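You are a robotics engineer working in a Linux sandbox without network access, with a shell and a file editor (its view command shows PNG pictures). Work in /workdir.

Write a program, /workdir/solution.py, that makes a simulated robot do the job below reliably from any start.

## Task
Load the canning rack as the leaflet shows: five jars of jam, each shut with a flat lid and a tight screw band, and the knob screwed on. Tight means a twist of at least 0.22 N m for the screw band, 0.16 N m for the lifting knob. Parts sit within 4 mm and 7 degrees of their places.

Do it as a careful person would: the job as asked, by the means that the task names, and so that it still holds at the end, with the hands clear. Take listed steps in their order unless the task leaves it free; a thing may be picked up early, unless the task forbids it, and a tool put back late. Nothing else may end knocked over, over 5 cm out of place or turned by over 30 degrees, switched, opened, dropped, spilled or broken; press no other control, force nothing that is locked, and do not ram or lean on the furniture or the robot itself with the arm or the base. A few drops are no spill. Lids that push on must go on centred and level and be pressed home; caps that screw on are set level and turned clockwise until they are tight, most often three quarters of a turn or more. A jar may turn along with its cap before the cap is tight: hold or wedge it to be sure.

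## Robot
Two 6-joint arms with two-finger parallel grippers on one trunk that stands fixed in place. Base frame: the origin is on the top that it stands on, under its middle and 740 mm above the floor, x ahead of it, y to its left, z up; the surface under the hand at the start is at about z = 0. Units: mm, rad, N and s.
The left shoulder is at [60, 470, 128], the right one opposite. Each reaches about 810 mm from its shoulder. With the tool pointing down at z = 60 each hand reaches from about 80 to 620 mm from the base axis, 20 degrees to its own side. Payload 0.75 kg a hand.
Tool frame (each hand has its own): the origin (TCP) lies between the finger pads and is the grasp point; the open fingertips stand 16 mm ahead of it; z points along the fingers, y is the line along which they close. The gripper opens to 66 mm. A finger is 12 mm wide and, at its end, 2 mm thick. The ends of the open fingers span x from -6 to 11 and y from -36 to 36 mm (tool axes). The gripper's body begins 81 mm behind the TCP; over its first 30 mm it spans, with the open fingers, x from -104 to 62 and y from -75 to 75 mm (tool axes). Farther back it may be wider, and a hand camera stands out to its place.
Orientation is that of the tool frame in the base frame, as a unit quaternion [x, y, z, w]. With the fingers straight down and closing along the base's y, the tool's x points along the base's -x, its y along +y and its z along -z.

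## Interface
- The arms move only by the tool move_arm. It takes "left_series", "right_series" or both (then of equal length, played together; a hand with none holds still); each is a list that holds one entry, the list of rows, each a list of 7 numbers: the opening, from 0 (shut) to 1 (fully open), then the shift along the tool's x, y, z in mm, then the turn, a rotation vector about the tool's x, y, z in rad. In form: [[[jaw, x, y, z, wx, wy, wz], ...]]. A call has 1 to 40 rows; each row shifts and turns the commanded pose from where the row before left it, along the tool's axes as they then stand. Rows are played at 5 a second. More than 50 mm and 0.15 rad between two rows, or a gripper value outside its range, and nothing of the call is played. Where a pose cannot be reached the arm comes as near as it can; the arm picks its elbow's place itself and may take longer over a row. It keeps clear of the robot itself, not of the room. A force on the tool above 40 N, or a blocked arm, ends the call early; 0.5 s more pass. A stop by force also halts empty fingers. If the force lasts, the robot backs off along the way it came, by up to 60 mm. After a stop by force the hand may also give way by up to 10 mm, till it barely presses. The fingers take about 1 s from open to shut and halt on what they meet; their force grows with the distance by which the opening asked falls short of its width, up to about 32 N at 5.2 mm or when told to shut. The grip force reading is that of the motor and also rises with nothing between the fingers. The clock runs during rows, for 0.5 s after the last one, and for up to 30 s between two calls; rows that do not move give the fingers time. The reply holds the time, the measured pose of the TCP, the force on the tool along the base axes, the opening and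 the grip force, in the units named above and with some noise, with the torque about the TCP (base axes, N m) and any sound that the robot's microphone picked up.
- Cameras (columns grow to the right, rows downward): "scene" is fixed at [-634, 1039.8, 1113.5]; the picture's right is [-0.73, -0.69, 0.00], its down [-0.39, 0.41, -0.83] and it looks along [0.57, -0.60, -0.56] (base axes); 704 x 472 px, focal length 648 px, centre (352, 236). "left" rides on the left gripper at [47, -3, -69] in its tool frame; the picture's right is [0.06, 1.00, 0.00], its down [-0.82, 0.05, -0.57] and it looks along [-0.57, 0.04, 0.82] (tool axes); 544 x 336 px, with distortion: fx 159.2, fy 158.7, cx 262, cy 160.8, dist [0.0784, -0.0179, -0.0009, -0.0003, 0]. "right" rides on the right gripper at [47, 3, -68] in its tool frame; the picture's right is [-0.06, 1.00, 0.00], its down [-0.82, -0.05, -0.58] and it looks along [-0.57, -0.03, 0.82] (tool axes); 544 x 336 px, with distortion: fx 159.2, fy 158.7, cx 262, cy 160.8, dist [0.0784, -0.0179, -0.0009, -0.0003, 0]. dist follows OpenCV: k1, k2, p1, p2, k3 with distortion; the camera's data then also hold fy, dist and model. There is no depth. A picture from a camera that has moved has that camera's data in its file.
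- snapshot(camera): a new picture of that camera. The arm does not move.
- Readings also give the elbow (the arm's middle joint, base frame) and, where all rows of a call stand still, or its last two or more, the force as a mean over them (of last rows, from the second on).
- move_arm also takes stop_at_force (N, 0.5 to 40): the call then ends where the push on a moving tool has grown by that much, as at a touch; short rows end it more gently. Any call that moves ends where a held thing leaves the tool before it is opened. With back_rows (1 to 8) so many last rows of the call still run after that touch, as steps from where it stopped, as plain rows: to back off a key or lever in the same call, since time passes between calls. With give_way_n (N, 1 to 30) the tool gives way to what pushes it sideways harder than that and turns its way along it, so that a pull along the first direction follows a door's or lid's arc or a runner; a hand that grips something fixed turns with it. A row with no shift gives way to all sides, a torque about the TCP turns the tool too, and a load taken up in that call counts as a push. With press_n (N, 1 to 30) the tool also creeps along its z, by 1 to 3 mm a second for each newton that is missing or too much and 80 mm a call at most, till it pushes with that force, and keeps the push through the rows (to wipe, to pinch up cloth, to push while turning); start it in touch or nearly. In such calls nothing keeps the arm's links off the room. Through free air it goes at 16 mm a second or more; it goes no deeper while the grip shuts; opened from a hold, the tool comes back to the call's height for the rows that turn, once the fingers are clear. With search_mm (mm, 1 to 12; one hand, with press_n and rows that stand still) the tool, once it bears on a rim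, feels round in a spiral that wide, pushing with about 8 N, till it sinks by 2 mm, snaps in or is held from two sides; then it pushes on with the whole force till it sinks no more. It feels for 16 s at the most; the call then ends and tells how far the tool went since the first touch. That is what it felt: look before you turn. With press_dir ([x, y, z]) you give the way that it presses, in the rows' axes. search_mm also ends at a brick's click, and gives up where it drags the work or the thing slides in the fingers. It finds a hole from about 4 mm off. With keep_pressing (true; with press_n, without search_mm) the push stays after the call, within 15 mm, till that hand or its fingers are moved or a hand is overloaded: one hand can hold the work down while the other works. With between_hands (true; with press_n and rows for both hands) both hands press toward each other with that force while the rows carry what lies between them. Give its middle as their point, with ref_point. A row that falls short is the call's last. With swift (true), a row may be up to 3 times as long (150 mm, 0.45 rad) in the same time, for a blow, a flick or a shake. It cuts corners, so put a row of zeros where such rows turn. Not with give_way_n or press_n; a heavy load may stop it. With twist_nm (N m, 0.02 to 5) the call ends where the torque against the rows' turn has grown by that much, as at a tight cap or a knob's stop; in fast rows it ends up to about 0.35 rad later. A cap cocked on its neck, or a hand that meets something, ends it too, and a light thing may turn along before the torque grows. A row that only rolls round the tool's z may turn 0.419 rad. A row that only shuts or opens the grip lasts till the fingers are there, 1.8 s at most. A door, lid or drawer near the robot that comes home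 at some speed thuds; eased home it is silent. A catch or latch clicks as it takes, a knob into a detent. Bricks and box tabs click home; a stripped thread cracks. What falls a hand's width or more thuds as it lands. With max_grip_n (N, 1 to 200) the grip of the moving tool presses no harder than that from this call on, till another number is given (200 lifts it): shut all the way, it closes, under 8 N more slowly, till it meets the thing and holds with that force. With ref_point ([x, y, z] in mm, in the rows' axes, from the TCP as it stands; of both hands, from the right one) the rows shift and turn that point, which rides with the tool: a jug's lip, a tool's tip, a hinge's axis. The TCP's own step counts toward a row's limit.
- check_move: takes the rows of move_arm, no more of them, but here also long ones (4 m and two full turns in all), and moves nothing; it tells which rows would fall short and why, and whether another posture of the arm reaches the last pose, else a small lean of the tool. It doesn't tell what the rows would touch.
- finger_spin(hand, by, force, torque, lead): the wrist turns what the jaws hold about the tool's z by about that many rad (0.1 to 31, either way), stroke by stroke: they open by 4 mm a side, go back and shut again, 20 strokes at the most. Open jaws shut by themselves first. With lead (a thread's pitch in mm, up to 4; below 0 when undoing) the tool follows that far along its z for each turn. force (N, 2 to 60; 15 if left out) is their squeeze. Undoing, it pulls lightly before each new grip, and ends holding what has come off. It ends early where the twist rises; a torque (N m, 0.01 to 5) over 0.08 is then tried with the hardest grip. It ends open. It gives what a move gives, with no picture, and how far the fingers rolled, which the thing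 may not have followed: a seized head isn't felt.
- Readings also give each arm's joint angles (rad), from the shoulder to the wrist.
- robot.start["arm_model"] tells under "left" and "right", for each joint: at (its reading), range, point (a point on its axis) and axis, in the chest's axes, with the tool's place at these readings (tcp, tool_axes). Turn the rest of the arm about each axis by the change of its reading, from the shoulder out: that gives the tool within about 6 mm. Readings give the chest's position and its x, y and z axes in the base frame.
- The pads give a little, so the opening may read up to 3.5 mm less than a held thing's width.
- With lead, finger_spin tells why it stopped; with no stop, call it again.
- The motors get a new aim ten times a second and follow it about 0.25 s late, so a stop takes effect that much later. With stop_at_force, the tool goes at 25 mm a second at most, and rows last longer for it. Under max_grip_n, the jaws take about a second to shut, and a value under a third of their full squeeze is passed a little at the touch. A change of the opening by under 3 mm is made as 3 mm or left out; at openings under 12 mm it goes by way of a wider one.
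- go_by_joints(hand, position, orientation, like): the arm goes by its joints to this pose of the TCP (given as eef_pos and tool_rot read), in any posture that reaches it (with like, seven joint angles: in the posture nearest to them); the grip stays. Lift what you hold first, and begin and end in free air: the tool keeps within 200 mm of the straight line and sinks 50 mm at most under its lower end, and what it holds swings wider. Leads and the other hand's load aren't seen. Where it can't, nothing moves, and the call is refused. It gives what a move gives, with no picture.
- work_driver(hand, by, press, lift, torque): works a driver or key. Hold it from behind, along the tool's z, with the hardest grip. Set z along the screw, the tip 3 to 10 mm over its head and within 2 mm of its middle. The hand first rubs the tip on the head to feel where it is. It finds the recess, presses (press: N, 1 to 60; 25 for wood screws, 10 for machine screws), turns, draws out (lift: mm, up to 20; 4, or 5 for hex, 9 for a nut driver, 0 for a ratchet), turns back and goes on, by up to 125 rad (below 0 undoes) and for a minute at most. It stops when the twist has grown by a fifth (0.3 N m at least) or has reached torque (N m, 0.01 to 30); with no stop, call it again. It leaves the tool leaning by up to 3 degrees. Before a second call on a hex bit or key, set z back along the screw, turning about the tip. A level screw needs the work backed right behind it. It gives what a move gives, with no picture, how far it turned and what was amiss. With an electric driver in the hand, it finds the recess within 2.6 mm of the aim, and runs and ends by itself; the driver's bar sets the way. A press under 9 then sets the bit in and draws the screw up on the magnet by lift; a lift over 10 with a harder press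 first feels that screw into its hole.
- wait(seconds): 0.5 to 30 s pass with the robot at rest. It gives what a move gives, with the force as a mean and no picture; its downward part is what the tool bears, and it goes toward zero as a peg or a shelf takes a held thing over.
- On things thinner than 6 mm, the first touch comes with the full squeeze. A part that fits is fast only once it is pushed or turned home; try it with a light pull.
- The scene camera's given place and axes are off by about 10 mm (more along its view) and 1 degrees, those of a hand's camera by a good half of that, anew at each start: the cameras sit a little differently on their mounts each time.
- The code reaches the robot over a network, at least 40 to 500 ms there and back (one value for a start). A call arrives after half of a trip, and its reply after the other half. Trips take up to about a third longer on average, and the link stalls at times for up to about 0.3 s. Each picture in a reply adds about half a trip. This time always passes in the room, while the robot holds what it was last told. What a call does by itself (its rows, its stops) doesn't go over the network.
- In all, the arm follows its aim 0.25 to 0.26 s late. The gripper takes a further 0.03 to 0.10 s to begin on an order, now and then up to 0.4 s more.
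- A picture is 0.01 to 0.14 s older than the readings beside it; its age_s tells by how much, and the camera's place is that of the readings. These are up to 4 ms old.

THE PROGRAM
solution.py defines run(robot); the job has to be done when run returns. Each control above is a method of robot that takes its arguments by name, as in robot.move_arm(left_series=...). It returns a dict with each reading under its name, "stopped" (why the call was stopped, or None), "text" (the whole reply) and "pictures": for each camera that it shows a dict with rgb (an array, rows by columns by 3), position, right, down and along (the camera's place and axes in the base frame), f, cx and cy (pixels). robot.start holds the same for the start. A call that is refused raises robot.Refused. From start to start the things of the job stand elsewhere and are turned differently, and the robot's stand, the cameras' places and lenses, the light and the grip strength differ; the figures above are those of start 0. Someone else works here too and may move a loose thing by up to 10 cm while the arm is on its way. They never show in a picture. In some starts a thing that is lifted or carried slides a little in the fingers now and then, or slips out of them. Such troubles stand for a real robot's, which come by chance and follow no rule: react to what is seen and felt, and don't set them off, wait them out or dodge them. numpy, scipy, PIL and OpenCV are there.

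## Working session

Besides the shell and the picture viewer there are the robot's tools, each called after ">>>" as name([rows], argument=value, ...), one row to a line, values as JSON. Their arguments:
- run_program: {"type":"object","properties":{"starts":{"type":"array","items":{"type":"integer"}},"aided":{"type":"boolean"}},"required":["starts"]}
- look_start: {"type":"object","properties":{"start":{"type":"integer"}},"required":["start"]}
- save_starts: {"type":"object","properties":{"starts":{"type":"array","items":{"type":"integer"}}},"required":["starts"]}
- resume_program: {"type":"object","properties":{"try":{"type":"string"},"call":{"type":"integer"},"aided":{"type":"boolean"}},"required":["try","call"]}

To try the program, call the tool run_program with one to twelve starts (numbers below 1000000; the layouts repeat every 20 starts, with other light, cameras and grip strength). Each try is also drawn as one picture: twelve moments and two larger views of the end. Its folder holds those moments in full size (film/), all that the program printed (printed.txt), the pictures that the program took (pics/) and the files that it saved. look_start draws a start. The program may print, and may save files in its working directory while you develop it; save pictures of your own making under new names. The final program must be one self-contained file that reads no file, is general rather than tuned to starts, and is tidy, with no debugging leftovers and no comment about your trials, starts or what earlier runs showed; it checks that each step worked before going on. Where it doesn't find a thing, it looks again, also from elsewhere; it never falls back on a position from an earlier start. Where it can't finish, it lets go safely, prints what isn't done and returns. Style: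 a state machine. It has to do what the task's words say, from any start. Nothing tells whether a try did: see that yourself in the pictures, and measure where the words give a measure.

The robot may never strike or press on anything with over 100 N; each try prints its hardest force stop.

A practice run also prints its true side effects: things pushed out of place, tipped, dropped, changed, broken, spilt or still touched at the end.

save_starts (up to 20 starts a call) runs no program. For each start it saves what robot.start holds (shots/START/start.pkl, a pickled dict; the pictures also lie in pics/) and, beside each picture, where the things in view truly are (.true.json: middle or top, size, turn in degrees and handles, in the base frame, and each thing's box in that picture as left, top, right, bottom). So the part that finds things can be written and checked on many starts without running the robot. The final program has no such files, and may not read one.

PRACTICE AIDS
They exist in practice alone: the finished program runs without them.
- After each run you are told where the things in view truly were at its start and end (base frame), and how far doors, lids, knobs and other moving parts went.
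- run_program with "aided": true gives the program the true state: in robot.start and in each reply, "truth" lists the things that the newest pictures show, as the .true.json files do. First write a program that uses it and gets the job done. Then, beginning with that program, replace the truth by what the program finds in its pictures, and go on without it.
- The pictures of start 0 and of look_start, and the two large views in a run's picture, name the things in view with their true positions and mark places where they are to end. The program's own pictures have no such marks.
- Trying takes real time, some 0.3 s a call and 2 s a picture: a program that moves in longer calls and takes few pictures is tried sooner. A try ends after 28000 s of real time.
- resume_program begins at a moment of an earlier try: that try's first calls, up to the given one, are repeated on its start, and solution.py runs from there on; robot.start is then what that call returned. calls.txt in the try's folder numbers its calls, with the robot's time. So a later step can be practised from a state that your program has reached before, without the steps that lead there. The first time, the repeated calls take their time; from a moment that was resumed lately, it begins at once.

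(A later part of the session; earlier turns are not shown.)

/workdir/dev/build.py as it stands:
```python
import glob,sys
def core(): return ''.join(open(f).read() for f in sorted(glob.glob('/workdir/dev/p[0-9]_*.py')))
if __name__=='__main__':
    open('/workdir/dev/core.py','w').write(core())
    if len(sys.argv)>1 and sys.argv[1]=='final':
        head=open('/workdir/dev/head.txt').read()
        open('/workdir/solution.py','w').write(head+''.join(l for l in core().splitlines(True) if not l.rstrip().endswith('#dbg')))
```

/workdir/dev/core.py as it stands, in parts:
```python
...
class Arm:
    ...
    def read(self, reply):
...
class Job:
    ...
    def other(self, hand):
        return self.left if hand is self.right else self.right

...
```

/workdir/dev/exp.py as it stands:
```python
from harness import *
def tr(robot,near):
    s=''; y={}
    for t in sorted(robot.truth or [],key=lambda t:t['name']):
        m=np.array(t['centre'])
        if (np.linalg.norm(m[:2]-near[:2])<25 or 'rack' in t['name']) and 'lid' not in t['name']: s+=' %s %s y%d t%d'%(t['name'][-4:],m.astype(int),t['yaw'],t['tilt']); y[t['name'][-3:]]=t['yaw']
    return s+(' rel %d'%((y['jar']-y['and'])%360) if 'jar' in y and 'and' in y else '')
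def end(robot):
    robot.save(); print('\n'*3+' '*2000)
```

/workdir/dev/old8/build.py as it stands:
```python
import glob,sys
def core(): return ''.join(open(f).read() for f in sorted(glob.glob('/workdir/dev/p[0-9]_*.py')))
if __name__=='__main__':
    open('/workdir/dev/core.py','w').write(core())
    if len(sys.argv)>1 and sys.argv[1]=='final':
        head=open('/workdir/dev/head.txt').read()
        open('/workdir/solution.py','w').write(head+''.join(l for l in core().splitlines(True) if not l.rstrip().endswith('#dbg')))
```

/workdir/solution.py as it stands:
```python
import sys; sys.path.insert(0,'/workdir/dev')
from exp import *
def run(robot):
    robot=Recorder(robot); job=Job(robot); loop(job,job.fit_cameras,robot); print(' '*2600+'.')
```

```bash
cd /workdir && sed -n 720,1001p dev/p6_job.py
```

```text
            hand.move(raised(hand.pose, how.entry + 18 - left), step=10)
            hand.check_hold(hand.look())
        raise Trouble(f"the {kind.name} doesn't go into its place")

    def hook_on(self, heading):
        """Sets a band on tilted: its low edge feels for the neck, then the rest swings down over the lid."""
        hand, seat = self.hand, self.seat
        foot, pose = apply(hand.held, -BAND.height * UP), self.setting(hand, seat, heading)
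        place = apply(pose, foot)

        def tilted(side, share):
            return reaching(rot(0.24 * share * np.cross(UP, side)) @ pose[:3, :3], foot, place - 2 * side + (1.5 + 6.5 * share) * UP)

        sides = [level(hand.bearing(place) + turn) for turn in (np.pi, 2.2, -2.2, 1.4, -1.4, 0)]
        sides = [side for side in sides if hand.posture(raised(tilted(side, 1), 20)) is not None]
        if not sides:
            raise Trouble("the band can't be tilted at its place")
        side = max(sides, key=lambda s: min(self.clearance(tilted(s, 1), BAND.width, seat), 10))
        hand.line_up(shifted(tilted(side, 1), 5.5 * side), foot, 7)
        for out in (3.5, -3):
            hand.inch(foot, place + out * side + 8 * UP, free=False)
            print('      hook', (apply(hand.pose, foot) - place) @ np.array([side, np.cross(UP, side), UP]).T, '%.1f' % wrap(heading_of(side) - hand.bearing(place)))  #dbg
        hand.move(*(tilted(side, share) for share in np.linspace(0.8, 0, 5)), free=False)
        print('      hook', (apply(hand.pose, foot) - place) @ np.array([side, np.cross(UP, side), UP]).T)  #dbg
        if (apply(hand.pose, foot) - place)[2] < 6:
            hand.inch(foot, place - HANDLING[BAND].beyond * UP, free=False)
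        hand.check_hold(hand.look())
        band = hand.pose @ hand.held
        print('      sits', band[:3, 3] - seat[:3, 3], apply(hand.pose, foot) - place, '%.2f %.2f' % (angle(band[:3, 2], UP), hand.sureness))  #dbg
        if band[2, 3] > seat[2, 3] + 5 or angle(band[:3, 2], UP) > 0.14:
            hand.move(raised(hand.pose, 18), step=10)
            self.resume = self.centre_lid
            raise Trouble("the band doesn't go over the lid")
        self.withdraw(hand)
        return self.inspect

    def inspect(self):
        """Checks that the thing sits in its place; one that sits badly is centred or taken again."""
        kind, hand, slot, seat = self.kind, self.hand, self.slot, self.seat
        self.resume = self.inspect
        self.park(self.other(hand))
        for view in self.views_of(hand, seat, *self.best_lean(hand, kind, seat)):
            seen, quality = fit_thing(kind, [view], seat, [2.5, 2.5, 0.5, 0.01, 0.01] if kind is LID else [2.5, 2.5, 2.5, 0.05, 0.05])
            face = face_share(kind, view, seen)
            print('    placed', seen[:3, 3].round(1), difference(seen, seat)[:5], '%.2f %.2f' % (quality, face), 'jam %.3f' % share_of(view, "jam", seat, [14, 17, 19, 21]))  #dbg
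            if kind is LID:
                off = apart(seen, shifted(seat, 1.4 * unit((view.eye - seat[:3, 3]) * [1, 1, 0])))  # the thread makes it seem nearer
                sits = face > 0.7 and (quality < 0.5 or off < 3 + slot.shifts) and share_of(view, "jam", seat, [14, 17, 19, 21]) < 0.02
            else:
                sits = face > 0.3 and quality > 0.6 and np.linalg.norm(difference(seen, seat) * [1, 1, 1, 40, 40, 0]) < 5.0
            if sits:
                if kind is JAR:
                    slot.rims["right"] = frame(origin=[*seen[:2, 3], JAR.top])
                slot.stage, self.fall = slot.stage + 1, None
                return self.plan
            if kind is LID and face > 0.5 and slot.shifts < 5:
                return self.centre_lid
            self.thing, quality = fit_thing(kind, [view], seat, [6, 6, 4, 0.15, 0.15])
            print('    badly', self.thing[:3, 3].round(1), difference(self.thing, seat)[:5], '%.2f %.2f' % (quality, face_share(kind, view, self.thing)))  #dbg
            if quality > 0.7 and face_share(kind, view, self.thing) > 0.5 and np.linalg.norm(difference(self.thing, seat) * [1, 1, 1, 40, 40, 0]) > 4.5:
                return self.pick
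        if kind is LID:
            slot.rims.pop("left", None)  # the jar has to show open before another lid comes
        self.resume, self.fall = self.plan, seat[:3, 3] if self.fall is None else self.fall
        raise Trouble(f"the {kind.name} doesn't show in its place")

    def centre_lid(self):
        """Takes a lid that lies off the middle of its jar by its very edge, above the neck, and moves it over."""
        hand, rim = self.right, self.rim(self.slot, self.right)
        self.kind, self.slot.stage, self.resume = LID, JARRED, self.inspect
        self.slot.shifts += 1
        self.park(self.left)
        bearing = hand.bearing(rim[:3, 3])
        lid = self.look_at(hand, LID, raised(rim, 4), 0, bearing, [6, 6, 0.5, 0.03, 0.03])
        if lid is None:
            raise Trouble("a lid doesn't show on its jar")
        heading = bearing + wrap(2 * (heading_of(lid[:3, 3] - rim[:3, 3]) - bearing)) / 2
        for height in (2.4, 1.2, 0.0, -1.2):
            pose = reaching(hand_axes(heading), TIP, [*lid[:2, 3], rim[2, 3] + height])
            hand.line_up(pose, TIP, 2.0)
            hand.inch(TIP, apply(pose, TIP))
            hand.set_jaw(0, max_grip_n=HANDLING[LID].grip)
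            print('    edge', hand.width, apply(hand.pose, TIP) - rim[:3, 3])  #dbg
            if hand.width > LID.width - 4:
                break
            hand.set_jaw(FULL_OPENING)
        self.thing = lid
        hand.take(LID, lid, HANDLING[LID].grip)
        hand.move(raised(hand.pose, 13), step=7)
        hand.check_hold(hand.look())
        self.set_down(hand, raised(rim, HANDLING[LID].rest), heading, 4, -1)
        self.withdraw(hand)
        return self.inspect

    # ---- states: screwing

    def run_down(self):
        """Turns a band down its thread until the jar turns along."""
        hand, slot = self.right, self.slot
        self.park(self.left)
        guess = raised(self.rim(slot, hand), HANDLING[BAND].rest)
        heading, sweep = self.free_sweep(hand, guess, 3.4)
        top = self.look_at(hand, BAND, guess, 0, heading, [2.5, 2.5, 2.5, 0.03, 0.03])
        if top is None:
            raise Trouble("a band doesn't show")
        print('    sweep', heading - hand.bearing(top[:3, 3]), sweep)  #dbg
        strokes = int(np.ceil(9.4 / sweep))
        for stroke in range(strokes):
            sunk = min(BAND_TRAVEL, THREAD_LEAD * slot.turned / (2 * np.pi))
            hand.settle_at(frame(hand_axes(heading), [*top[:2, 3], guess[2, 3] + 8 - sunk]), within=1.5, step=12)
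            hand.grip(BAND.width)
            was = hand.pose  #dbg
            turned = hand.play(hand.bear(9) + hand.roll(sweep))
            print('    stroke', turned, hand.width, '%.2f' % hand.twist, hand.pose[:3, 3] - was[:3, 3])  #dbg
            slot.turned += sweep
            hand.let_go()
            if not turned:
                raise Trouble("the hand was stopped while it turned a band")
            if stroke < strokes - 1:
                hand.play(hand.roll(-sweep))
        hand.move(raised(hand.pose, 36), step=15)
        seen, quality = fit_thing(BAND, [hand.look()], raised(top, -BAND_TRAVEL), [2.5, 2.5, 2.5, 0.03, 0.03])
        print('    after', seen[:3, 3].round(1), difference(seen, top)[:5], '%.2f' % quality)  #dbg
        if quality > 0.6:
            change = (seen[:3, 3] - slot.rims.get("right", seen)[:3, 3]) * [1, 1, 0]
            slot.rims = {side: shifted(rim, change) for side, rim in slot.rims.items()}
        hand.rise(CLEAR)
        if quality > 0.6 and seen[2, 3] > guess[2, 3] - 0.4 * BAND_TRAVEL:
            raise Trouble("a band didn't go down its thread")
        slot.stage = SEATED
        return self.plan

    def review(self):
        """Looks from above at what was only glimpsed where the hands will need the room."""
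        hand, guess = self.right, self.glimpses()[0]
        self.forget(KNOB, guess)
        self.park(self.left)
        hand.fly(frame(hand_axes(hand.bearing(guess[:3, 3])), [*guess[:2, 3], CLEAR]), CLEAR)
        self.loose[KNOB] += [(pose, 1.0) for pose, _ in find_things(KNOB, hand.look(), guess[:2, 3] - 25, guess[:2, 3] + 25)]
        return self.plan

    def tighten(self):
        """One hand holds the jar while the other twists its band tight."""
        slot = self.slot
        holder, way = self.best_hands(self.rim(slot, self.right))
        turner = self.other(holder)
        self.park(turner)
        if holder.q[4] > 0:
            self.park(holder)
        hold = holding_jar(self.rim(slot, holder), way)
        back = shifted(hold, 25 * level(way))
        holder.jaw = turner.jaw = 1.0
        holder.swing_to(holder.posture(raised(back, 110), -1))
        holder.move(raised(back, 15))
        holder.settle_at(back, within=1.5)
        holder.look()  #dbg
        holder.move(hold, step=10)
        print('    holder', difference(holder.pose, hold))  #dbg
        holder.grip(JAR.width)
        holder.play(holder.bear(0))
        print('    holder', holder.width, difference(holder.pose, hold))  #dbg
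        guess = raised(self.rim(slot, turner), HANDLING[BAND].rest - BAND_TRAVEL)
        turner.fly(raised(turning_band(guess, way), 65), CLEAR)
        top, quality = fit_thing(BAND, [turner.look()], guess, [2.5, 2.5, 1.5, 0.02, 0.02])
        print('    band', difference(top, guess)[:5], '%.2f' % quality)  #dbg
        pose = turning_band(top if quality > 0.55 else guess, way)
        turner.move(raised(pose, 18))
        turner.settle_at(pose, within=1.5, step=8)
        turner.grip(BAND.width)
        before, slot.borne = slot.borne, turner.wring(BAND_TWIST, 0.025)
        slot.stage = TIGHT if slot.borne > 0.75 or min(slot.borne, before) > 0.6 else SEATED if slot.borne > 0.45 else STARTED
        self.withdraw(turner)
        self.park(turner)
        self.withdraw(holder)
        if slot.stage != TIGHT:
            raise Trouble("a band didn't come tight")
        return self.plan

    def screw_knob(self):
        """Turns the knob down the post: quickly in a soft grip, near its seat slowly in a hard one. Then twists it tight."""
        hand, post, tight = self.right, self.post, False
        self.park(self.left)
        heading, sweep = self.free_sweep(hand, self.seat, 5.2)
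        for view in self.views_of(hand, self.seat, 0, heading):
            view.hide(self.seat, KNOB.width / 2 + 2, KNOB.height)
            if self.follow_rack(view, True):
                break
        else:
            raise Trouble("the rack doesn't show")
        middle, height = self.seat[:2, 3], self.seat[2, 3] - 6
        hand.travel(frame(hand_axes(heading), [*middle, height + 40]))
        for _ in range(10):
            sunk = KNOB_LEAD * min(post.turned, KNOB_THREAD) / (2 * np.pi)
            hand.settle_at(frame(hand_axes(heading), [*middle, height - sunk]), within=1.5, step=12)
            hand.grip(KNOB.width, 16)
            was = hand.pose  #dbg
            start, quick = hand.q[5], np.clip(KNOB_THREAD - 1.0 - post.turned, 0.05, sweep)
            free = hand.play(hand.roll(quick), twist_nm=0.13) and hand.twist < 0.13
            print('    stroke', free, hand.width, '%.2f %.2f' % (hand.twist, hand.q[5]), hand.pose[:3, 3] - was[:3, 3], hand.reply['stopped'])  #dbg
            if quick < sweep or not free:
                hand.grip(KNOB.width)
                hand.play(hand.bear(12))  # the push keeps the rack from turning along
                rest = max(0.1, sweep - hand.roll_sign * (hand.q[5] - start))
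                if not hand.play(hand.roll(rest, 0.07), twist_nm=0.1) or hand.twist > 0.13:
                    print('    slow', hand.width, '%.2f %.2f' % (hand.twist, hand.q[5]), hand.pose[:3, 3] - was[:3, 3], hand.reply['stopped'])  #dbg
                    tight = hand.wring(KNOB_TWIST, 0.014) > 0.75
            post.turned += hand.roll_sign * (hand.q[5] - start)
            middle = hand.pose[:2, 3]  # the light rack goes where the fingers take it
            hand.let_go()
            if tight:
                break
            hand.play(hand.roll(hand.roll_sign * (start - hand.q[5])))
        hand.move(raised(hand.pose, 35), hand.above(hand.pose, CLEAR + 20), step=[15, 30])
        print('    knob', post.turned, tight, middle - self.seat[:2, 3])  #dbg
        if not tight or post.turned < 0.75 * KNOB_THREAD:
            raise Trouble("the knob isn't down and tight")
        post.stage = TIGHT
        return self.plan

    # ---- states: the end

    def finish(self):
        """Takes the hands clear."""
        for hand in sorted(self.hands.values(), key=lambda h: h.q[4] < 0):
            self.park(hand)
        print("Done: five jars are shut tight in the rack, and the knob is screwed on.")

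    def recover(self):
        """Gets both hands free after a step that did not work; what they hold goes back where it came from."""
        for hand in sorted(self.hands.values(), key=lambda h: h.q[4] < 0):
            hand.play(hand.still(1))
            self.mishaps.append(hand.pose)
            if hand.kind is not None:
                self.fall = (self.thing if hand.holds() else hand.pose)[:3, 3]
            if hand.holds():
                hand.check_hold(hand.look())
                heading = self.best_heading(hand, lambda a: self.setting(hand, self.thing, a), self.thing)[0]
                if heading is None:
                    heading = hand.bearing(self.thing[:3, 3])
                self.carry(hand, self.setting(hand, self.thing, heading), 35)
                self.set_down(hand, self.thing, heading, 8, HANDLING[self.kind].beyond)
            self.withdraw(hand)
            hand.jaw, hand.kind = 1.0, None
            if hand.q[4] < 0:
                self.park(self.other(hand))
                self.park(hand)
        return self.resume

    def give_up(self):
        """Lets go, takes the hands clear and prints what isn't done."""
        for hand in sorted(self.hands.values(), key=lambda h: h.q[4] < 0):
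            for step in (self.withdraw, Hand.let_go, self.park):
                try:
                    step(hand)
                except self.troubles as trouble:
                    print(f"give_up: {trouble}")
        for stage, what in ((JARRED, "jars aren't in the rack"), (LIDDED, "lids aren't on"), (STARTED, "bands aren't on"), (TIGHT, "bands aren't tight")):
            count = sum(slot.stage < stage for slot in self.slots)
            if count:
                print(f"Not done: {count} of the 5 {what}.")
        if self.post.stage < TIGHT:
            print("Not done: the knob isn't screwed tight.")

    def step(self, state):
        """Runs a state and gives the next. A state that keeps coming up with nothing gained ends the job."""
        progress = (state.__name__, self.resume.__name__ if self.slot is None else sum(s.stage for s in self.slots + [self.post]))
        self.tries[progress] += 1
        if self.tries[progress] > MOST_TRIES:
            return self.give_up
        try:
            return state()
        except self.troubles as trouble:
            print(f"{state.__name__}: {trouble}")
            print('    TROUBLE')  #dbg
            return self.recover


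def run(robot):
    job = Job(robot)
    state = job.fit_cameras
    while state is not None:
        state = job.step(state)
```

```bash
cd /workdir && cat > dev/head.txt <<'EOF'
"""Loads the canning rack: five jars, a flat lid and a tight screw band on each, and the lifting knob.

The hand cameras first give their own places on the hands and the errors of the joint readings. The right
hand then carries the empty rack to where both arms reach it. Each thing is found, measured from close by,
taken, measured again in the fingers, set in and checked by a picture. One hand holds each jar while the
other twists its band tight. Job is the state machine; a step that did not work is undone and tried anew.
What was dropped is looked for: a fallen jar or knob is stood up, and a lid or band that lies upside down
goes from one hand to the other.
"""
EOF
python3 dev/build.py final && python3 -m py_compile solution.py && wc solution.py && grep -c dbg solution.py; grep -n "print(\|open(\|truth\|import " solution.py
cat > /tmp/unused.py <<'EOF'
import ast,collections
src=open('/workdir/solution.py').read(); t=ast.parse(src)
names=collections.Counter(n.id for n in ast.walk(t) if isinstance(n,ast.Name) and isinstance(n.ctx,ast.Load))
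attrs=collections.Counter(n.attr for n in ast.walk(t) if isinstance(n,ast.Attribute) and isinstance(n.ctx,ast.Load))
for n in ast.walk(t):
    if isinstance(n,(ast.FunctionDef,ast.ClassDef)) and not n.name.startswith('__') and not names[n.name] and not attrs[n.name]: print('unused def',n.name)
    if isinstance(n,(ast.Import,ast.ImportFrom)):
        for a in n.names:
            if not names[a.asname or a.name]: print('unused import',a.name)
    if isinstance(n,ast.FunctionDef):
        st={x.id for x in ast.walk(n) if isinstance(x,ast.Name) and isinstance(x.ctx,ast.Store)}|{a.arg for a in n.args.args}
        ld={x.id for x in ast.walk(n) if isinstance(x,ast.Name) and isinstance(x.ctx,ast.Load)}
        u=st-ld-{'_','self'}
        if u: print(n.name,'unused locals',u)
    if isinstance(n,ast.Attribute) and isinstance(n.ctx,ast.Store) and not attrs[n.attr]: print('unused attr',n.attr)
for n in t.body:
    if isinstance(n,ast.Assign):
        for x in ast.walk(n):
            if isinstance(x,ast.Name) and isinstance(x.ctx,ast.Store) and not names[x.id]: print('unused global',x.id)
print('max line',max(map(len,src.splitlines())))
EOF
python3 /tmp/unused.py; cp solution.py dev/final_043.py
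```

```text
  2145  14021 111315 solution.py
0
10:from collections import Counter, namedtuple
11:from copy import copy
12:from functools import cached_property
13:from itertools import product
15:import cv2
16:import numpy as np
17:from scipy import ndimage
18:from scipy.optimize import least_squares
19:from scipy.spatial import cKDTree
20:from scipy.spatial.transform import Rotation
2090:        print("Done: five jars are shut tight in the rack, and the knob is screwed on.")
2120:                    print(f"give_up: {trouble}")
2124:                print(f"Not done: {count} of the 5 {what}.")
2126:            print("Not done: the knob isn't screwed tight.")
2137:            print(f"{state.__name__}: {trouble}")
unused import least_squares
unused def run
max line 154
```

```bash
cd /workdir && sed -i '/from scipy.optimize import least_squares/d' dev/p1_base.py && grep -n least_squares dev/*.py | head; python3 dev/build.py final && python3 -m py_compile solution.py && python3 /tmp/unused.py && cp solution.py dev/final_043.py && rm -rf __pycache__; df -h /workdir | tail -1
```

```text
dev/core.py:9:from scipy.optimize import least_squares
dev/final_033.py:16:from scipy.optimize import least_squares
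dev/final_043.py:18:from scipy.optimize import least_squares
dev/final_candidate.py:16:from scipy.optimize import least_squares
dev/fingerba.py:5:from scipy.optimize import least_squares
dev/fingerba.py:35:r=least_squares(f,np.r_[np.zeros(6),-5,0,16,5,0,16,-20,0,-50,30,10,-30]); M=r.x[6:].reshape(4,3); print(r.x[:6],M,np.abs(r.fun).max())
dev/fingerba.py:71:        c['x']=least_squares(lambda x:res(c,segs,x),c['x'],loss='cauchy',f_scale=.4,x_scale=[1,1,1,.01,.01,.01]).x
dev/rack1.py:3:from scipy.optimize import least_squares
dev/rack1.py:18:best=min((least_squares(f,[0,0,cx,cy,0,0,90,st],loss="cauchy",f_scale=.5,bounds=([-.05,-.05,-10,-10,-1,-1,85,11],[.05,.05,12,12,1,1,95,13.5])) for cx in(-3,0,3) for cy in(3,6,9) for st in(11.5,12,12.5)),key=lambda r:r.cost)
dev/rack2.py:4:from scipy.optimize import least_squares
unused def run
max line 154
/dev/vda        252G  5.0G   77G   7% /
```

>>> run_program(starts=[260,261,262,263,264,265,266,267,268,269,270,271])

```text
start 260: the program ran to its end; ended at 1400 s after 826 calls; force stops 0; side effects: none; picture: runs/043_start260/film.png
truly, at the start (base frame, mm): canning rack middle [404.0, -63.0, 50.0], turned -89.0 degrees; canning jar middle [288.0, -244.0, 41.0], turned 36.0 degrees; flat lid middle [291.0, 107.0, 19.0], turned 90.0 degrees; canning jar middle [383.0, -258.0, 41.0], turned 93.0 degrees; flat lid middle [375.0, 107.0, 19.0], turned 90.0 degrees; canning jar middle [492.0, -277.0, 41.0], turned -81.0 degrees; flat lid middle [459.0, 107.0, 19.0], turned 90.0 degrees; canning jar middle [302.0, -349.0, 41.0], turned 93.0 degrees; flat lid middle [291.0, 189.0, 19.0], turned 90.0 degrees; canning jar middle [388.0, -344.0, 41.0], turned 93.0 degrees; flat lid middle [375.0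, 189.0, 19.0], turned 90.0 degrees; screw band middle [326.0, 266.0, 16.0], turned 90.0 degrees; screw band middle [510.0, 205.0, 13.0], turned 21.0 degrees; screw band middle [451.0, 306.0, 16.0], turned -166.0 degrees; screw band middle [461.0, 402.0, 13.0], turned -116.0 degrees; screw band middle [304.0, 370.0, 16.0], turned -16.0 degrees
truly, at the end (base frame, mm): canning rack middle [210.0, -47.0, 50.0], turned -115.0 degrees; canning jar middle [257.0, 3.0, 39.0], turned -69.0 degrees; flat lid middle [143.0, -59.0, 72.0], turned -54.0 degrees; canning jar middle [273.0, -75.0, 39.0], turned 14.0 degrees; flat lid middle [257.0, 3.0, 72.0], turned -75.0 degrees; canning jar middle [203.0, -114.0, 39.0], turned -157.0 degrees; flat lid middle [177.0, 12.0, 72.0], turned -62.0 degrees; canning jar middle [177.0, 12.0, 39.0], turned 73.0 degrees; flat lid middle [203.0, -115.0, 72.0], turned -34.0 degrees; canning jar middle [142.0, -59.0, 39.0], turned 8.0 degrees; flat lid middle [273.0, -76.0, 72.0], turned -78.0 degrees; screw band middle [203.0, -114.0, 69.0], turned 173.0 degrees; screw band middle [142.0, -59.0, 69.0], turned 106.0 degrees; screw band middle [273.0, -75.0, 69.0], turned -127.0 degrees; screw band middle [177.0, 12.0, 69.0], turned -35.0 degrees; screw band middle [257.0, 3.0, 69.0], turned 100.0 degrees
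Done: five jars are shut tight in the rack, and the knob is screwed on.

start 261: the program ran to its end; ended at 1323 s after 769 calls; force stops 0; side effects: none; picture: runs/043_start261/film.png
truly, at the start (base frame, mm): canning rack middle [343.0, -54.0, 50.0], turned -94.0 degrees; canning jar middle [219.0, -230.0, 41.0], turned 155.0 degrees; flat lid middle [228.0, 123.0, 19.0], turned 87.0 degrees; canning jar middle [322.0, -238.0, 41.0], turned 88.0 degrees; flat lid middle [312.0, 118.0, 19.0], turned 87.0 degrees; canning jar middle [440.0, -255.0, 41.0], turned 109.0 degrees; flat lid middle [395.0, 113.0, 19.0], turned 87.0 degrees; canning jar middle [233.0, -320.0, 41.0], turned 88.0 degrees; flat lid middle [233.0, 204.0, 19.0], turned 87.0 degrees; canning jar middle [322.0, -345.0, 41.0], turned -18.0 degrees; flat lid middle [317.0, 199.0, 19.0], turned 87.0 degrees; screw band middle [238.0, 286.0, 16.0], turned 87.0 degrees; screw band middle [314.0, 291.0, 16.0], turned 86.0 degrees; screw band middle [414.0, 212.0, 16.0], turned -145.0 degrees; screw band middle [231.0, 390.0, 16.0], turned 62.0 degrees; screw band middle [418.0, 355.0, 16.0], turned 3.0 degrees
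truly, at the end (base frame, mm): canning rack middle [202.0, -47.0, 50.0], turned -116.0 degrees; canning jar middle [250.0, 2.0, 39.0], turned 48.0 degrees; flat lid middle [133.0, -59.0, 72.0], turned -54.0 degrees; canning jar middle [171.0, 14.0, 39.0], turned 48.0 degrees; flat lid middle [191.0, -115.0, 72.0], turned -45.0 degrees; canning jar middle [133.0, -59.0, 39.0], turned -13.0 degrees; flat lid middle [170.0, 13.0, 72.0], turned -75.0 degrees; canning jar middle [262.0, -76.0, 39.0], turned 38.0 degrees; flat lid middle [250.0, 1.0, 72.0], turned -51.0 degrees; canning jar middle [191.0, -115.0, 39.0], turned -98.0 degrees; flat lid middle [262.0, -76.0, 72.0], turned -66.0 degrees; screw band middle [191.0, -115.0, 69.0], turned -133.0 degrees; screw band middle [262.0, -76.0, 69.0], turned -174.0 degrees; screw band middle [133.0, -59.0, 69.0], turned -35.0 degrees; screw band middle [171.0, 14.0, 69.0], turned 150.0 degrees; screw band middle [250.0, 2.0, 69.0], turned 124.0 degrees
Done: five jars are shut tight in the rack, and the knob is screwed on.

start 262: the program ran to its end; ended at 1704 s after 851 calls; force stops 0; side effects: none; picture: runs/043_start262/film.png
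truly, at the start (base frame, mm): canning rack middle [361.0, -67.0, 50.0], turned -87.0 degrees; canning jar middle [254.0, -260.0, 41.0], turned 153.0 degrees; flat lid middle [301.0, 101.0, 19.0], turned 93.0 degrees; canning jar middle [367.0, -250.0, 41.0], turned 95.0 degrees; flat lid middle [385.0, 105.0, 19.0], turned 93.0 degrees; canning jar middle [484.0, -291.0, 41.0], turned 39.0 degrees; flat lid middle [469.0, 109.0, 19.0], turned 93.0 degrees; canning jar middle [290.0, -344.0, 41.0], turned 95.0 degrees; flat lid middle [297.0, 183.0, 19.0], turned 93.0 degrees; canning jar middle [400.0, -388.0, 39.0], turned 57.0 degrees; flat lid middle [381.0, 187.0, 19.0], turned 93.0 degrees; screw band middle [293.0, 265.0, 16.0], turned 93.0 degrees; screw band middle [377.0, 269.0, 16.0], turned 93.0 degrees; screw band middle [493.0, 255.0, 16.0], turned -99.0 degrees; screw band middle [289.0, 347.0, 16.0], turned 93.0 degrees; screw band middle [373.0, 351.0, 16.0], turned 93.0 degrees
truly, at the end (base frame, mm): canning rack middle [192.0, -38.0, 50.0], turned -116.0 degrees; canning jar middle [240.0, 10.0, 39.0], turned 29.0 degrees; flat lid middle [255.0, -69.0, 72.0], turned -45.0 degrees; canning jar middle [160.0, 22.0, 39.0], turned 38.0 degrees; flat lid middle [124.0, -49.0, 72.0], turned -77.0 degrees; canning jar middle [124.0, -49.0, 39.0], turned -50.0 degrees; flat lid middle [160.0, 22.0, 72.0], turned -63.0 degrees; canning jar middle [255.0, -69.0, 39.0], turned 41.0 degrees; flat lid middle [184.0, -106.0, 72.0], turned -55.0 degrees; canning jar middle [184.0, -106.0, 39.0], turned -9.0 degrees; flat lid middle [240.0, 10.0, 72.0], turned -68.0 degrees; screw band middle [160.0, 22.0, 69.0], turned 173.0 degrees; screw band middle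 [184.0, -106.0, 69.0], turned 169.0 degrees; screw band middle [255.0, -69.0, 69.0], turned -23.0 degrees; screw band middle [240.0, 10.0, 69.0], turned -174.0 degrees; screw band middle [124.0, -49.0, 69.0], turned -174.0 degrees
place: the band doesn't go over the lid
Done: five jars are shut tight in the rack, and the knob is screwed on.

start 263: the program ran to its end; ended at 1591 s after 894 calls; force stops 1, the hardest at 40 N; side effects: none; picture: runs/043_start263/film.png
truly, at the start (base frame, mm): canning rack middle [371.0, -35.0, 50.0], turned -93.0 degrees; canning jar middle [286.0, -203.0, 41.0], turned 88.0 degrees; flat lid middle [297.0, 154.0, 19.0], turned 87.0 degrees; canning jar middle [372.0, -206.0, 41.0], turned 88.0 degrees; flat lid middle [381.0, 149.0, 19.0], turned 87.0 degrees; canning jar middle [458.0, -209.0, 41.0], turned 88.0 degrees; flat lid middle [465.0, 145.0, 19.0], turned 87.0 degrees; canning jar middle [260.0, -317.0, 41.0], turned 20.0 degrees; flat lid middle [301.0, 235.0, 19.0], turned 87.0 degrees; canning jar middle [381.0, -333.0, 41.0], turned 56.0 degrees; flat lid middle [385.0, 231.0, 19.0], turned 87.0 degrees; screw band middle [305.0, 317.0, 16.0], turned 87.0 degrees; screw band middle [389.0, 313.0, 16.0], turned 87.0 degrees; screw band middle [510.0, 274.0, 16.0], turned -118.0 degrees; screw band middle [310.0, 399.0, 16.0], turned 87.0 degrees; screw band middle [396.0, 439.0, 14.0], turned 66.0 degrees
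truly, at the end (base frame, mm): canning rack middle [214.0, -39.0, 50.0], turned -118.0 degrees; canning jar middle [265.0, 8.0, 39.0], turned -16.0 degrees; flat lid middle [277.0, -71.0, 72.0], turned -12.0 degrees; canning jar middle [183.0, 24.0, 39.0], turned 28.0 degrees; flat lid middle [202.0, -105.0, 72.0], turned -100.0 degrees; canning jar middle [145.0, -48.0, 39.0], turned -33.0 degrees; flat lid middle [264.0, 7.0, 72.0], turned -69.0 degrees; canning jar middle [276.0, -71.0, 39.0], turned -41.0 degrees; flat lid middle [183.0, 23.0, 72.0], turned -47.0 degrees; canning jar middle [202.0, -106.0, 39.0], turned -21.0 degrees; flat lid middle [145.0, -48.0, 72.0], turned -91.0 degrees; screw band middle [202.0, -106.0, 69.0], turned -151.0 degrees; screw band middle [276.0, -71.0, 69.0], turned 168.0 degrees; screw band middle [183.0, 24.0, 69.0], turned -10.0 degrees; screw band middle [145.0, -48.0, 69.0], turned 154.0 degrees; screw band middle [265.0, 8.0, 69.0], turned 171.0 degrees
fetch_rack: the right arm stopped on its way: stopped in row 5 (right hand): the force on the tool passed its limit at 40 N (the readings are from after the stop); the commanded pose is now the measured one
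place: the jar doesn't go into its place
inspect: the jar doesn't show in its place
place: the left arm stopped on its way: stopped in row 8 (left hand): the held thing left the tool; the commanded pose is now the measured one
Done: five jars are shut tight in the rack, and the knob is screwed on.

start 264: the program ran to its end; ended at 1593 s after 754 calls; force stops 0; side effects: none; picture: runs/043_start264/film.png
truly, at the start (base frame, mm): canning rack middle [338.0, -25.0, 50.0], turned -84.0 degrees; canning jar middle [186.0, -191.0, 39.0], turned 78.0 degrees; flat lid middle [240.0, 156.0, 19.0], turned 92.0 degrees; canning jar middle [323.0, -209.0, 41.0], turned 86.0 degrees; flat lid middle [324.0, 159.0, 19.0], turned 92.0 degrees; canning jar middle [409.0, -215.0, 41.0], turned 86.0 degrees; flat lid middle [408.0, 162.0, 19.0], turned 92.0 degrees; canning jar middle [258.0, -348.0, 38.0], turned 12.0 degrees; flat lid middle [237.0, 238.0, 19.0], turned 92.0 degrees; canning jar middle [355.0, -313.0, 41.0], turned 136.0 degrees; flat lid middle [321.0, 241.0, 19.0], turned 92.0 degrees; screw band middle [234.0, 320.0, 16.0], turned 92.0 degrees; screw band middle [318.0, 323.0, 16.0], turned 92.0 degrees; screw band middle [406.0, 282.0, 16.0], turned 123.0 degrees; screw band middle [225.0, 447.0, 14.0], turned -83.0 degrees; screw band middle [318.0, 451.0, 14.0], turned -28.0 degrees
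truly, at the end (base frame, mm): canning rack middle [194.0, -51.0, 50.0], turned -119.0 degrees; canning jar middle [245.0, -4.0, 39.0], turned -50.0 degrees; flat lid middle [254.0, -85.0, 72.0], turned -54.0 degrees; canning jar middle [165.0, 11.0, 39.0], turned 50.0 degrees; flat lid middle [125.0, -57.0, 72.0], turned -76.0 degrees; canning jar middle [254.0, -85.0, 39.0], turned 1.0 degrees; flat lid middle [245.0, -4.0, 72.0], turned -54.0 degrees; canning jar middle [181.0, -118.0, 39.0], turned -64.0 degrees; flat lid middle [165.0, 11.0, 72.0], turned -60.0 degrees; canning jar middle [125.0, -58.0, 39.0], turned 5.0 degrees; flat lid middle [182.0, -118.0, 72.0], turned -47.0 degrees; screw band middle [181.0, -118.0, 69.0], turned -108.0 degrees; screw band middle [254.0, -85.0, 69.0], turned 139.0 degrees; screw band middle [125.0, -58.0, 69.0], turned -141.0 degrees; screw band middle [245.0, -4.0, 69.0], turned -19.0 degrees; screw band middle [165.0, 11.0, 69.0], turned 39.0 degrees
Done: five jars are shut tight in the rack, and the knob is screwed on.

start 265: the program ran to its end; ended at 1301 s after 771 calls; force stops 0; side effects: none; picture: runs/043_start265/film.png
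truly, at the start (base frame, mm): canning rack middle [366.0, -64.0, 50.0], turned -92.0 degrees; canning jar middle [255.0, -227.0, 41.0], turned 39.0 degrees; flat lid middle [291.0, 107.0, 19.0], turned 90.0 degrees; canning jar middle [365.0, -247.0, 41.0], turned 93.0 degrees; flat lid middle [375.0, 107.0, 19.0], turned 90.0 degrees; canning jar middle [477.0, -254.0, 41.0], turned 134.0 degrees; flat lid middle [459.0, 107.0, 19.0], turned 90.0 degrees; canning jar middle [228.0, -376.0, 37.0], turned -144.0 degrees; flat lid middle [291.0, 189.0, 19.0], turned 90.0 degrees; canning jar middle [357.0, -361.0, 41.0], turned -107.0 degrees; flat lid middle [375.0, 189.0, 19.0], turned 90.0 degrees; screw band middle [275.0, 284.0, 16.0], turned -150.0 degrees; screw band middle [375.0, 271.0, 16.0], turned 90.0 degrees; screw band middle [473.0, 205.0, 16.0], turned 57.0 degrees; screw band middle [513.0, 314.0, 13.0], turned 52.0 degrees; screw band middle [380.0, 384.0, 16.0], turned -97.0 degrees
truly, at the end (base frame, mm): canning rack middle [207.0, -45.0, 50.0], turned -115.0 degrees; canning jar middle [256.0, 6.0, 39.0], turned -78.0 degrees; flat lid middle [200.0, -112.0, 72.0], turned -39.0 degrees; canning jar middle [174.0, 16.0, 39.0], turned 38.0 degrees; flat lid middle [270.0, -72.0, 72.0], turned -64.0 degrees; canning jar middle [139.0, -57.0, 39.0], turned 6.0 degrees; flat lid middle [256.0, 5.0, 72.0], turned -55.0 degrees; canning jar middle [271.0, -72.0, 39.0], turned 34.0 degrees; flat lid middle [174.0, 15.0, 72.0], turned -56.0 degrees; canning jar middle [200.0, -112.0, 39.0], turned 168.0 degrees; flat lid middle [140.0, -56.0, 72.0], turned -69.0 degrees; screw band middle [200.0, -112.0, 69.0], turned -27.0 degrees; screw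 band middle [271.0, -72.0, 69.0], turned -172.0 degrees; screw band middle [139.0, -57.0, 69.0], turned -69.0 degrees; screw band middle [174.0, 16.0, 69.0], turned 142.0 degrees; screw band middle [256.0, 6.0, 69.0], turned 18.0 degrees
fit_arms: the sightings of the rack don't agree
Done: five jars are shut tight in the rack, and the knob is screwed on.

start 266: the program ran to its end; ended at 1439 s after 821 calls; force stops 0; side effects: none; picture: runs/043_start266/film.png
truly, at the start (base frame, mm): canning rack middle [375.0, -65.0, 50.0], turned -90.0 degrees; canning jar middle [292.0, -241.0, 41.0], turned 78.0 degrees; flat lid middle [286.0, 103.0, 19.0], turned 91.0 degrees; canning jar middle [376.0, -259.0, 41.0], turned 78.0 degrees; flat lid middle [370.0, 104.0, 19.0], turned 91.0 degrees; canning jar middle [461.0, -276.0, 41.0], turned 78.0 degrees; flat lid middle [454.0, 105.0, 19.0], turned 91.0 degrees; canning jar middle [275.0, -325.0, 41.0], turned 78.0 degrees; flat lid middle [285.0, 185.0, 19.0], turned 91.0 degrees; canning jar middle [359.0, -343.0, 41.0], turned 78.0 degrees; flat lid middle [369.0, 186.0, 19.0], turned 91.0 degrees; screw band middle [285.0, 267.0, 16.0], turned 91.0 degrees; screw band middle [459.0, 180.0, 16.0], turned 157.0 degrees; screw band middle [443.0, 263.0, 16.0], turned 11.0 degrees; screw band middle [312.0, 339.0, 16.0], turned 4.0 degrees; screw band middle [396.0, 364.0, 16.0], turned -24.0 degrees
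truly, at the end (base frame, mm): canning rack middle [210.0, -50.0, 50.0], turned -116.0 degrees; canning jar middle [258.0, -2.0, 39.0], turned -10.0 degrees; flat lid middle [178.0, 13.0, 72.0], turned -34.0 degrees; canning jar middle [178.0, 13.0, 39.0], turned -94.0 degrees; flat lid middle [142.0, -60.0, 72.0], turned -76.0 degrees; canning jar middle [200.0, -117.0, 39.0], turned 7.0 degrees; flat lid middle [258.0, -2.0, 72.0], turned -45.0 degrees; canning jar middle [271.0, -79.0, 39.0], turned 28.0 degrees; flat lid middle [199.0, -117.0, 72.0], turned -48.0 degrees; canning jar middle [142.0, -61.0, 39.0], turned -13.0 degrees; flat lid middle [271.0, -78.0, 72.0], turned -71.0 degrees; screw band middle [200.0, -117.0, 69.0], turned -148.0 degrees; screw band middle [258.0, -2.0, 69.0], turned -129.0 degrees; screw band middle [142.0, -61.0, 69.0], turned 104.0 degrees; screw band middle [178.0, 13.0, 69.0], turned 103.0 degrees; screw band middle [271.0, -79.0, 69.0], turned 10.0 degrees
fit_arms: the sightings of the rack don't agree
Done: five jars are shut tight in the rack, and the knob is screwed on.

start 267: the program ran to its end; ended at 1710 s after 842 calls; force stops 0; side effects: none; picture: runs/043_start267/film.png
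truly, at the start (base frame, mm): canning rack middle [325.0, -65.0, 50.0], turned -90.0 degrees; canning jar middle [233.0, -224.0, 41.0], turned 124.0 degrees; flat lid middle [238.0, 107.0, 19.0], turned 88.0 degrees; canning jar middle [336.0, -242.0, 41.0], turned 92.0 degrees; flat lid middle [322.0, 104.0, 19.0], turned 88.0 degrees; canning jar middle [446.0, -219.0, 41.0], turned 176.0 degrees; flat lid middle [406.0, 100.0, 19.0], turned 88.0 degrees; canning jar middle [200.0, -365.0, 38.0], turned -142.0 degrees; flat lid middle [242.0, 189.0, 19.0], turned 88.0 degrees; canning jar middle [384.0, -366.0, 41.0], turned 69.0 degrees; flat lid middle [326.0, 186.0, 19.0], turned 88.0 degrees; screw band middle [245.0, 271.0, 16.0], turned 88.0 degrees; screw band middle [329.0, 268.0, 16.0], turned 88.0 degrees; screw band middle [413.0, 279.0, 16.0], turned -151.0 degrees; screw band middle [218.0, 395.0, 12.0], turned -47.0 degrees; screw band middle [337.0, 390.0, 15.0], turned 128.0 degrees
truly, at the end (base frame, mm): canning rack middle [207.0, -50.0, 50.0], turned -119.0 degrees; canning jar middle [257.0, -4.0, 39.0], turned 4.0 degrees; flat lid middle [138.0, -57.0, 72.0], turned -54.0 degrees; canning jar middle [178.0, 11.0, 39.0], turned 52.0 degrees; flat lid middle [269.0, -83.0, 72.0], turned -60.0 degrees; canning jar middle [269.0, -83.0, 39.0], turned 94.0 degrees; flat lid middle [258.0, -4.0, 72.0], turned -66.0 degrees; canning jar middle [138.0, -57.0, 39.0], turned -101.0 degrees; flat lid middle [178.0, 11.0, 72.0], turned -62.0 degrees; canning jar middle [195.0, -117.0, 39.0], turned -5.0 degrees; flat lid middle [195.0, -117.0, 72.0], turned -55.0 degrees; screw band middle [195.0, -117.0, 69.0], turned -148.0 degrees; screw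 band middle [269.0, -83.0, 69.0], turned -167.0 degrees; screw band middle [138.0, -57.0, 69.0], turned -29.0 degrees; screw band middle [178.0, 11.0, 69.0], turned 10.0 degrees; screw band middle [257.0, -4.0, 69.0], turned -126.0 degrees
centre_lid: the right arm stopped on its way: stopped in row 4 (right hand): the held thing left the tool; the commanded pose is now the measured one
Done: five jars are shut tight in the rack, and the knob is screwed on.

start 268: the program ran to its end; ended at 1655 s after 823 calls; force stops 0; side effects: none; picture: runs/043_start268/film.png
truly, at the start (base frame, mm): canning rack middle [356.0, -71.0, 50.0], turned -86.0 degrees; canning jar middle [261.0, -253.0, 41.0], turned 7.0 degrees; flat lid middle [291.0, 107.0, 19.0], turned 90.0 degrees; canning jar middle [383.0, -268.0, 41.0], turned 85.0 degrees; flat lid middle [375.0, 107.0, 19.0], turned 90.0 degrees; canning jar middle [473.0, -258.0, 41.0], turned -25.0 degrees; flat lid middle [459.0, 107.0, 19.0], turned 90.0 degrees; canning jar middle [246.0, -397.0, 39.0], turned 164.0 degrees; flat lid middle [291.0, 189.0, 19.0], turned 90.0 degrees; canning jar middle [376.0, -353.0, 41.0], turned 85.0 degrees; flat lid middle [375.0, 189.0, 19.0], turned 90.0 degrees; screw band middle [291.0, 271.0, 16.0], turned 90.0 degrees; screw band middle [394.0, 285.0, 16.0], turned 60.0 degrees; screw band middle [508.0, 291.0, 14.0], turned -131.0 degrees; screw band middle [303.0, 397.0, 14.0], turned -7.0 degrees; screw band middle [400.0, 399.0, 14.0], turned -83.0 degrees
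truly, at the end (base frame, mm): canning rack middle [208.0, -34.0, 50.0], turned -118.0 degrees; canning jar middle [257.0, 15.0, 39.0], turned -103.0 degrees; flat lid middle [198.0, -101.0, 72.0], turned -39.0 degrees; canning jar middle [176.0, 26.0, 39.0], turned 50.0 degrees; flat lid middle [269.0, -66.0, 72.0], turned -66.0 degrees; canning jar middle [270.0, -65.0, 39.0], turned -106.0 degrees; flat lid middle [176.0, 26.0, 72.0], turned -48.0 degrees; canning jar middle [197.0, -101.0, 39.0], turned 6.0 degrees; flat lid middle [257.0, 15.0, 72.0], turned -35.0 degrees; canning jar middle [139.0, -43.0, 39.0], turned -2.0 degrees; flat lid middle [138.0, -43.0, 72.0], turned -118.0 degrees; screw band middle [197.0, -101.0, 69.0], turned -157.0 degrees; screw band middle [270.0, -65.0, 69.0], turned 108.0 degrees; screw band middle [139.0, -43.0, 69.0], turned -23.0 degrees; screw band middle [176.0, 26.0, 69.0], turned 80.0 degrees; screw band middle [257.0, 15.0, 69.0], turned 32.0 degrees
Done: five jars are shut tight in the rack, and the knob is screwed on.

start 269: the program ran to its end; ended at 1689 s after 800 calls; force stops 0; side effects: none; picture: runs/043_start269/film.png
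truly, at the start (base frame, mm): canning rack middle [369.0, -68.0, 50.0], turned -95.0 degrees; canning jar middle [295.0, -250.0, 41.0], turned 90.0 degrees; flat lid middle [286.0, 101.0, 19.0], turned 89.0 degrees; canning jar middle [381.0, -250.0, 41.0], turned 90.0 degrees; flat lid middle [370.0, 99.0, 19.0], turned 89.0 degrees; canning jar middle [471.0, -278.0, 41.0], turned 61.0 degrees; flat lid middle [454.0, 98.0, 19.0], turned 89.0 degrees; canning jar middle [295.0, -336.0, 41.0], turned 90.0 degrees; flat lid middle [288.0, 183.0, 19.0], turned 89.0 degrees; canning jar middle [378.0, -369.0, 41.0], turned 32.0 degrees; flat lid middle [372.0, 181.0, 19.0], turned 89.0 degrees; screw band middle [289.0, 292.0, 16.0], turned 167.0 degrees; screw band middle [373.0, 263.0, 16.0], turned 89.0 degrees; screw band middle [482.0, 281.0, 16.0], turned -173.0 degrees; screw band middle [237.0, 399.0, 12.0], turned -10.0 degrees; screw band middle [482.0, 369.0, 14.0], turned -47.0 degrees
truly, at the end (base frame, mm): canning rack middle [206.0, -54.0, 50.0], turned -125.0 degrees; canning jar middle [263.0, -13.0, 39.0], turned -14.0 degrees; flat lid middle [136.0, -55.0, 72.0], turned -66.0 degrees; canning jar middle [185.0, 12.0, 39.0], turned 4.0 degrees; flat lid middle [263.0, -13.0, 72.0], turned -69.0 degrees; canning jar middle [137.0, -55.0, 39.0], turned -40.0 degrees; flat lid middle [185.0, 12.0, 72.0], turned -72.0 degrees; canning jar middle [264.0, -93.0, 39.0], turned 35.0 degrees; flat lid middle [187.0, -119.0, 72.0], turned -61.0 degrees; canning jar middle [187.0, -119.0, 39.0], turned -49.0 degrees; flat lid middle [264.0, -93.0, 72.0], turned -92.0 degrees; screw band middle [187.0, -119.0, 69.0], turned -90.0 degrees; screw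 band middle [264.0, -93.0, 69.0], turned 133.0 degrees; screw band middle [137.0, -55.0, 69.0], turned -98.0 degrees; screw band middle [263.0, -13.0, 69.0], turned 59.0 degrees; screw band middle [185.0, 12.0, 69.0], turned 17.0 degrees
Done: five jars are shut tight in the rack, and the knob is screwed on.

start 270: the program ran to its end; ended at 1679 s after 782 calls; force stops 0; side effects: none; picture: runs/043_start270/film.png
truly, at the start (base frame, mm): canning rack middle [394.0, -55.0, 50.0], turned -90.0 degrees; canning jar middle [274.0, -243.0, 41.0], turned 90.0 degrees; flat lid middle [286.0, 110.0, 19.0], turned 88.0 degrees; canning jar middle [360.0, -243.0, 41.0], turned 90.0 degrees; flat lid middle [370.0, 106.0, 19.0], turned 88.0 degrees; canning jar middle [446.0, -242.0, 41.0], turned 90.0 degrees; flat lid middle [454.0, 103.0, 19.0], turned 88.0 degrees; canning jar middle [242.0, -345.0, 41.0], turned 140.0 degrees; flat lid middle [289.0, 192.0, 19.0], turned 88.0 degrees; canning jar middle [397.0, -329.0, 41.0], turned -122.0 degrees; flat lid middle [373.0, 188.0, 19.0], turned 88.0 degrees; screw band middle [292.0, 273.0, 16.0], turned 88.0 degrees; screw band middle [413.0, 267.0, 16.0], turned 29.0 degrees; screw band middle [509.0, 212.0, 13.0], turned -56.0 degrees; screw band middle [280.0, 365.0, 16.0], turned -82.0 degrees; screw band middle [442.0, 392.0, 15.0], turned 14.0 degrees
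truly, at the end (base frame, mm): canning rack middle [208.0, -51.0, 50.0], turned -120.0 degrees; canning jar middle [259.0, -5.0, 39.0], turned -15.0 degrees; flat lid middle [180.0, 12.0, 72.0], turned -43.0 degrees; canning jar middle [180.0, 12.0, 39.0], turned 65.0 degrees; flat lid middle [140.0, -57.0, 72.0], turned -74.0 degrees; canning jar middle [269.0, -85.0, 39.0], turned 10.0 degrees; flat lid middle [258.0, -5.0, 72.0], turned -29.0 degrees; canning jar middle [140.0, -57.0, 39.0], turned 27.0 degrees; flat lid middle [196.0, -118.0, 72.0], turned -76.0 degrees; canning jar middle [195.0, -118.0, 39.0], turned 159.0 degrees; flat lid middle [269.0, -85.0, 72.0], turned -73.0 degrees; screw band middle [195.0, -118.0, 69.0], turned -156.0 degrees; screw band middle [269.0, -85.0, 69.0], turned 75.0 degrees; screw band middle [140.0, -57.0, 69.0], turned 39.0 degrees; screw band middle [259.0, -5.0, 69.0], turned 9.0 degrees; screw band middle [180.0, 12.0, 69.0], turned 93.0 degrees
Done: five jars are shut tight in the rack, and the knob is screwed on.

start 271: the program ran to its end; ended at 1339 s after 798 calls; force stops 0; side effects: none; picture: runs/043_start271/film.png
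truly, at the start (base frame, mm): canning rack middle [256.0, -8.0, 50.0], turned -176.0 degrees; canning jar middle [224.0, -229.0, 41.0], turned 98.0 degrees; flat lid middle [241.0, 157.0, 19.0], turned 90.0 degrees; canning jar middle [309.0, -216.0, 41.0], turned 98.0 degrees; flat lid middle [325.0, 157.0, 19.0], turned 90.0 degrees; canning jar middle [415.0, -242.0, 41.0], turned 44.0 degrees; flat lid middle [409.0, 157.0, 19.0], turned 90.0 degrees; canning jar middle [203.0, -331.0, 41.0], turned 158.0 degrees; flat lid middle [241.0, 239.0, 19.0], turned 90.0 degrees; canning jar middle [333.0, -353.0, 39.0], turned -73.0 degrees; flat lid middle [325.0, 239.0, 19.0], turned 90.0 degrees; screw band middle [241.0, 321.0, 16.0], turned 90.0 degrees; screw band middle [325.0, 321.0, 16.0], turned 90.0 degrees; screw band middle [429.0, 357.0, 16.0], turned -105.0 degrees; screw band middle [241.0, 403.0, 16.0], turned 90.0 degrees; screw band middle [325.0, 403.0, 16.0], turned 90.0 degrees
truly, at the end (base frame, mm): canning rack middle [212.0, -46.0, 50.0], turned 171.0 degrees; canning jar middle [260.0, 5.0, 39.0], turned 0.0 degrees; flat lid middle [180.0, 17.0, 72.0], turned -51.0 degrees; canning jar middle [180.0, 17.0, 39.0], turned 44.0 degrees; flat lid middle [203.0, -114.0, 72.0], turned -93.0 degrees; canning jar middle [274.0, -77.0, 39.0], turned -39.0 degrees; flat lid middle [259.0, 5.0, 72.0], turned -55.0 degrees; canning jar middle [202.0, -113.0, 39.0], turned -25.0 degrees; flat lid middle [144.0, -57.0, 72.0], turned -95.0 degrees; canning jar middle [144.0, -57.0, 39.0], turned -173.0 degrees; flat lid middle [274.0, -77.0, 72.0], turned -69.0 degrees; screw band middle [202.0, -113.0, 69.0], turned -116.0 degrees; screw band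 middle [274.0, -77.0, 69.0], turned -179.0 degrees; screw band middle [260.0, 5.0, 69.0], turned 13.0 degrees; screw band middle [144.0, -57.0, 69.0], turned -164.0 degrees; screw band middle [180.0, 17.0, 69.0], turned 175.0 degrees
place: the left arm stopped on its way: stopped in row 22 (left hand): the held thing left the tool; the commanded pose is now the measured one
inspect: the lid doesn't show in its place
Done: five jars are shut tight in the rack, and the knob is screwed on.
```

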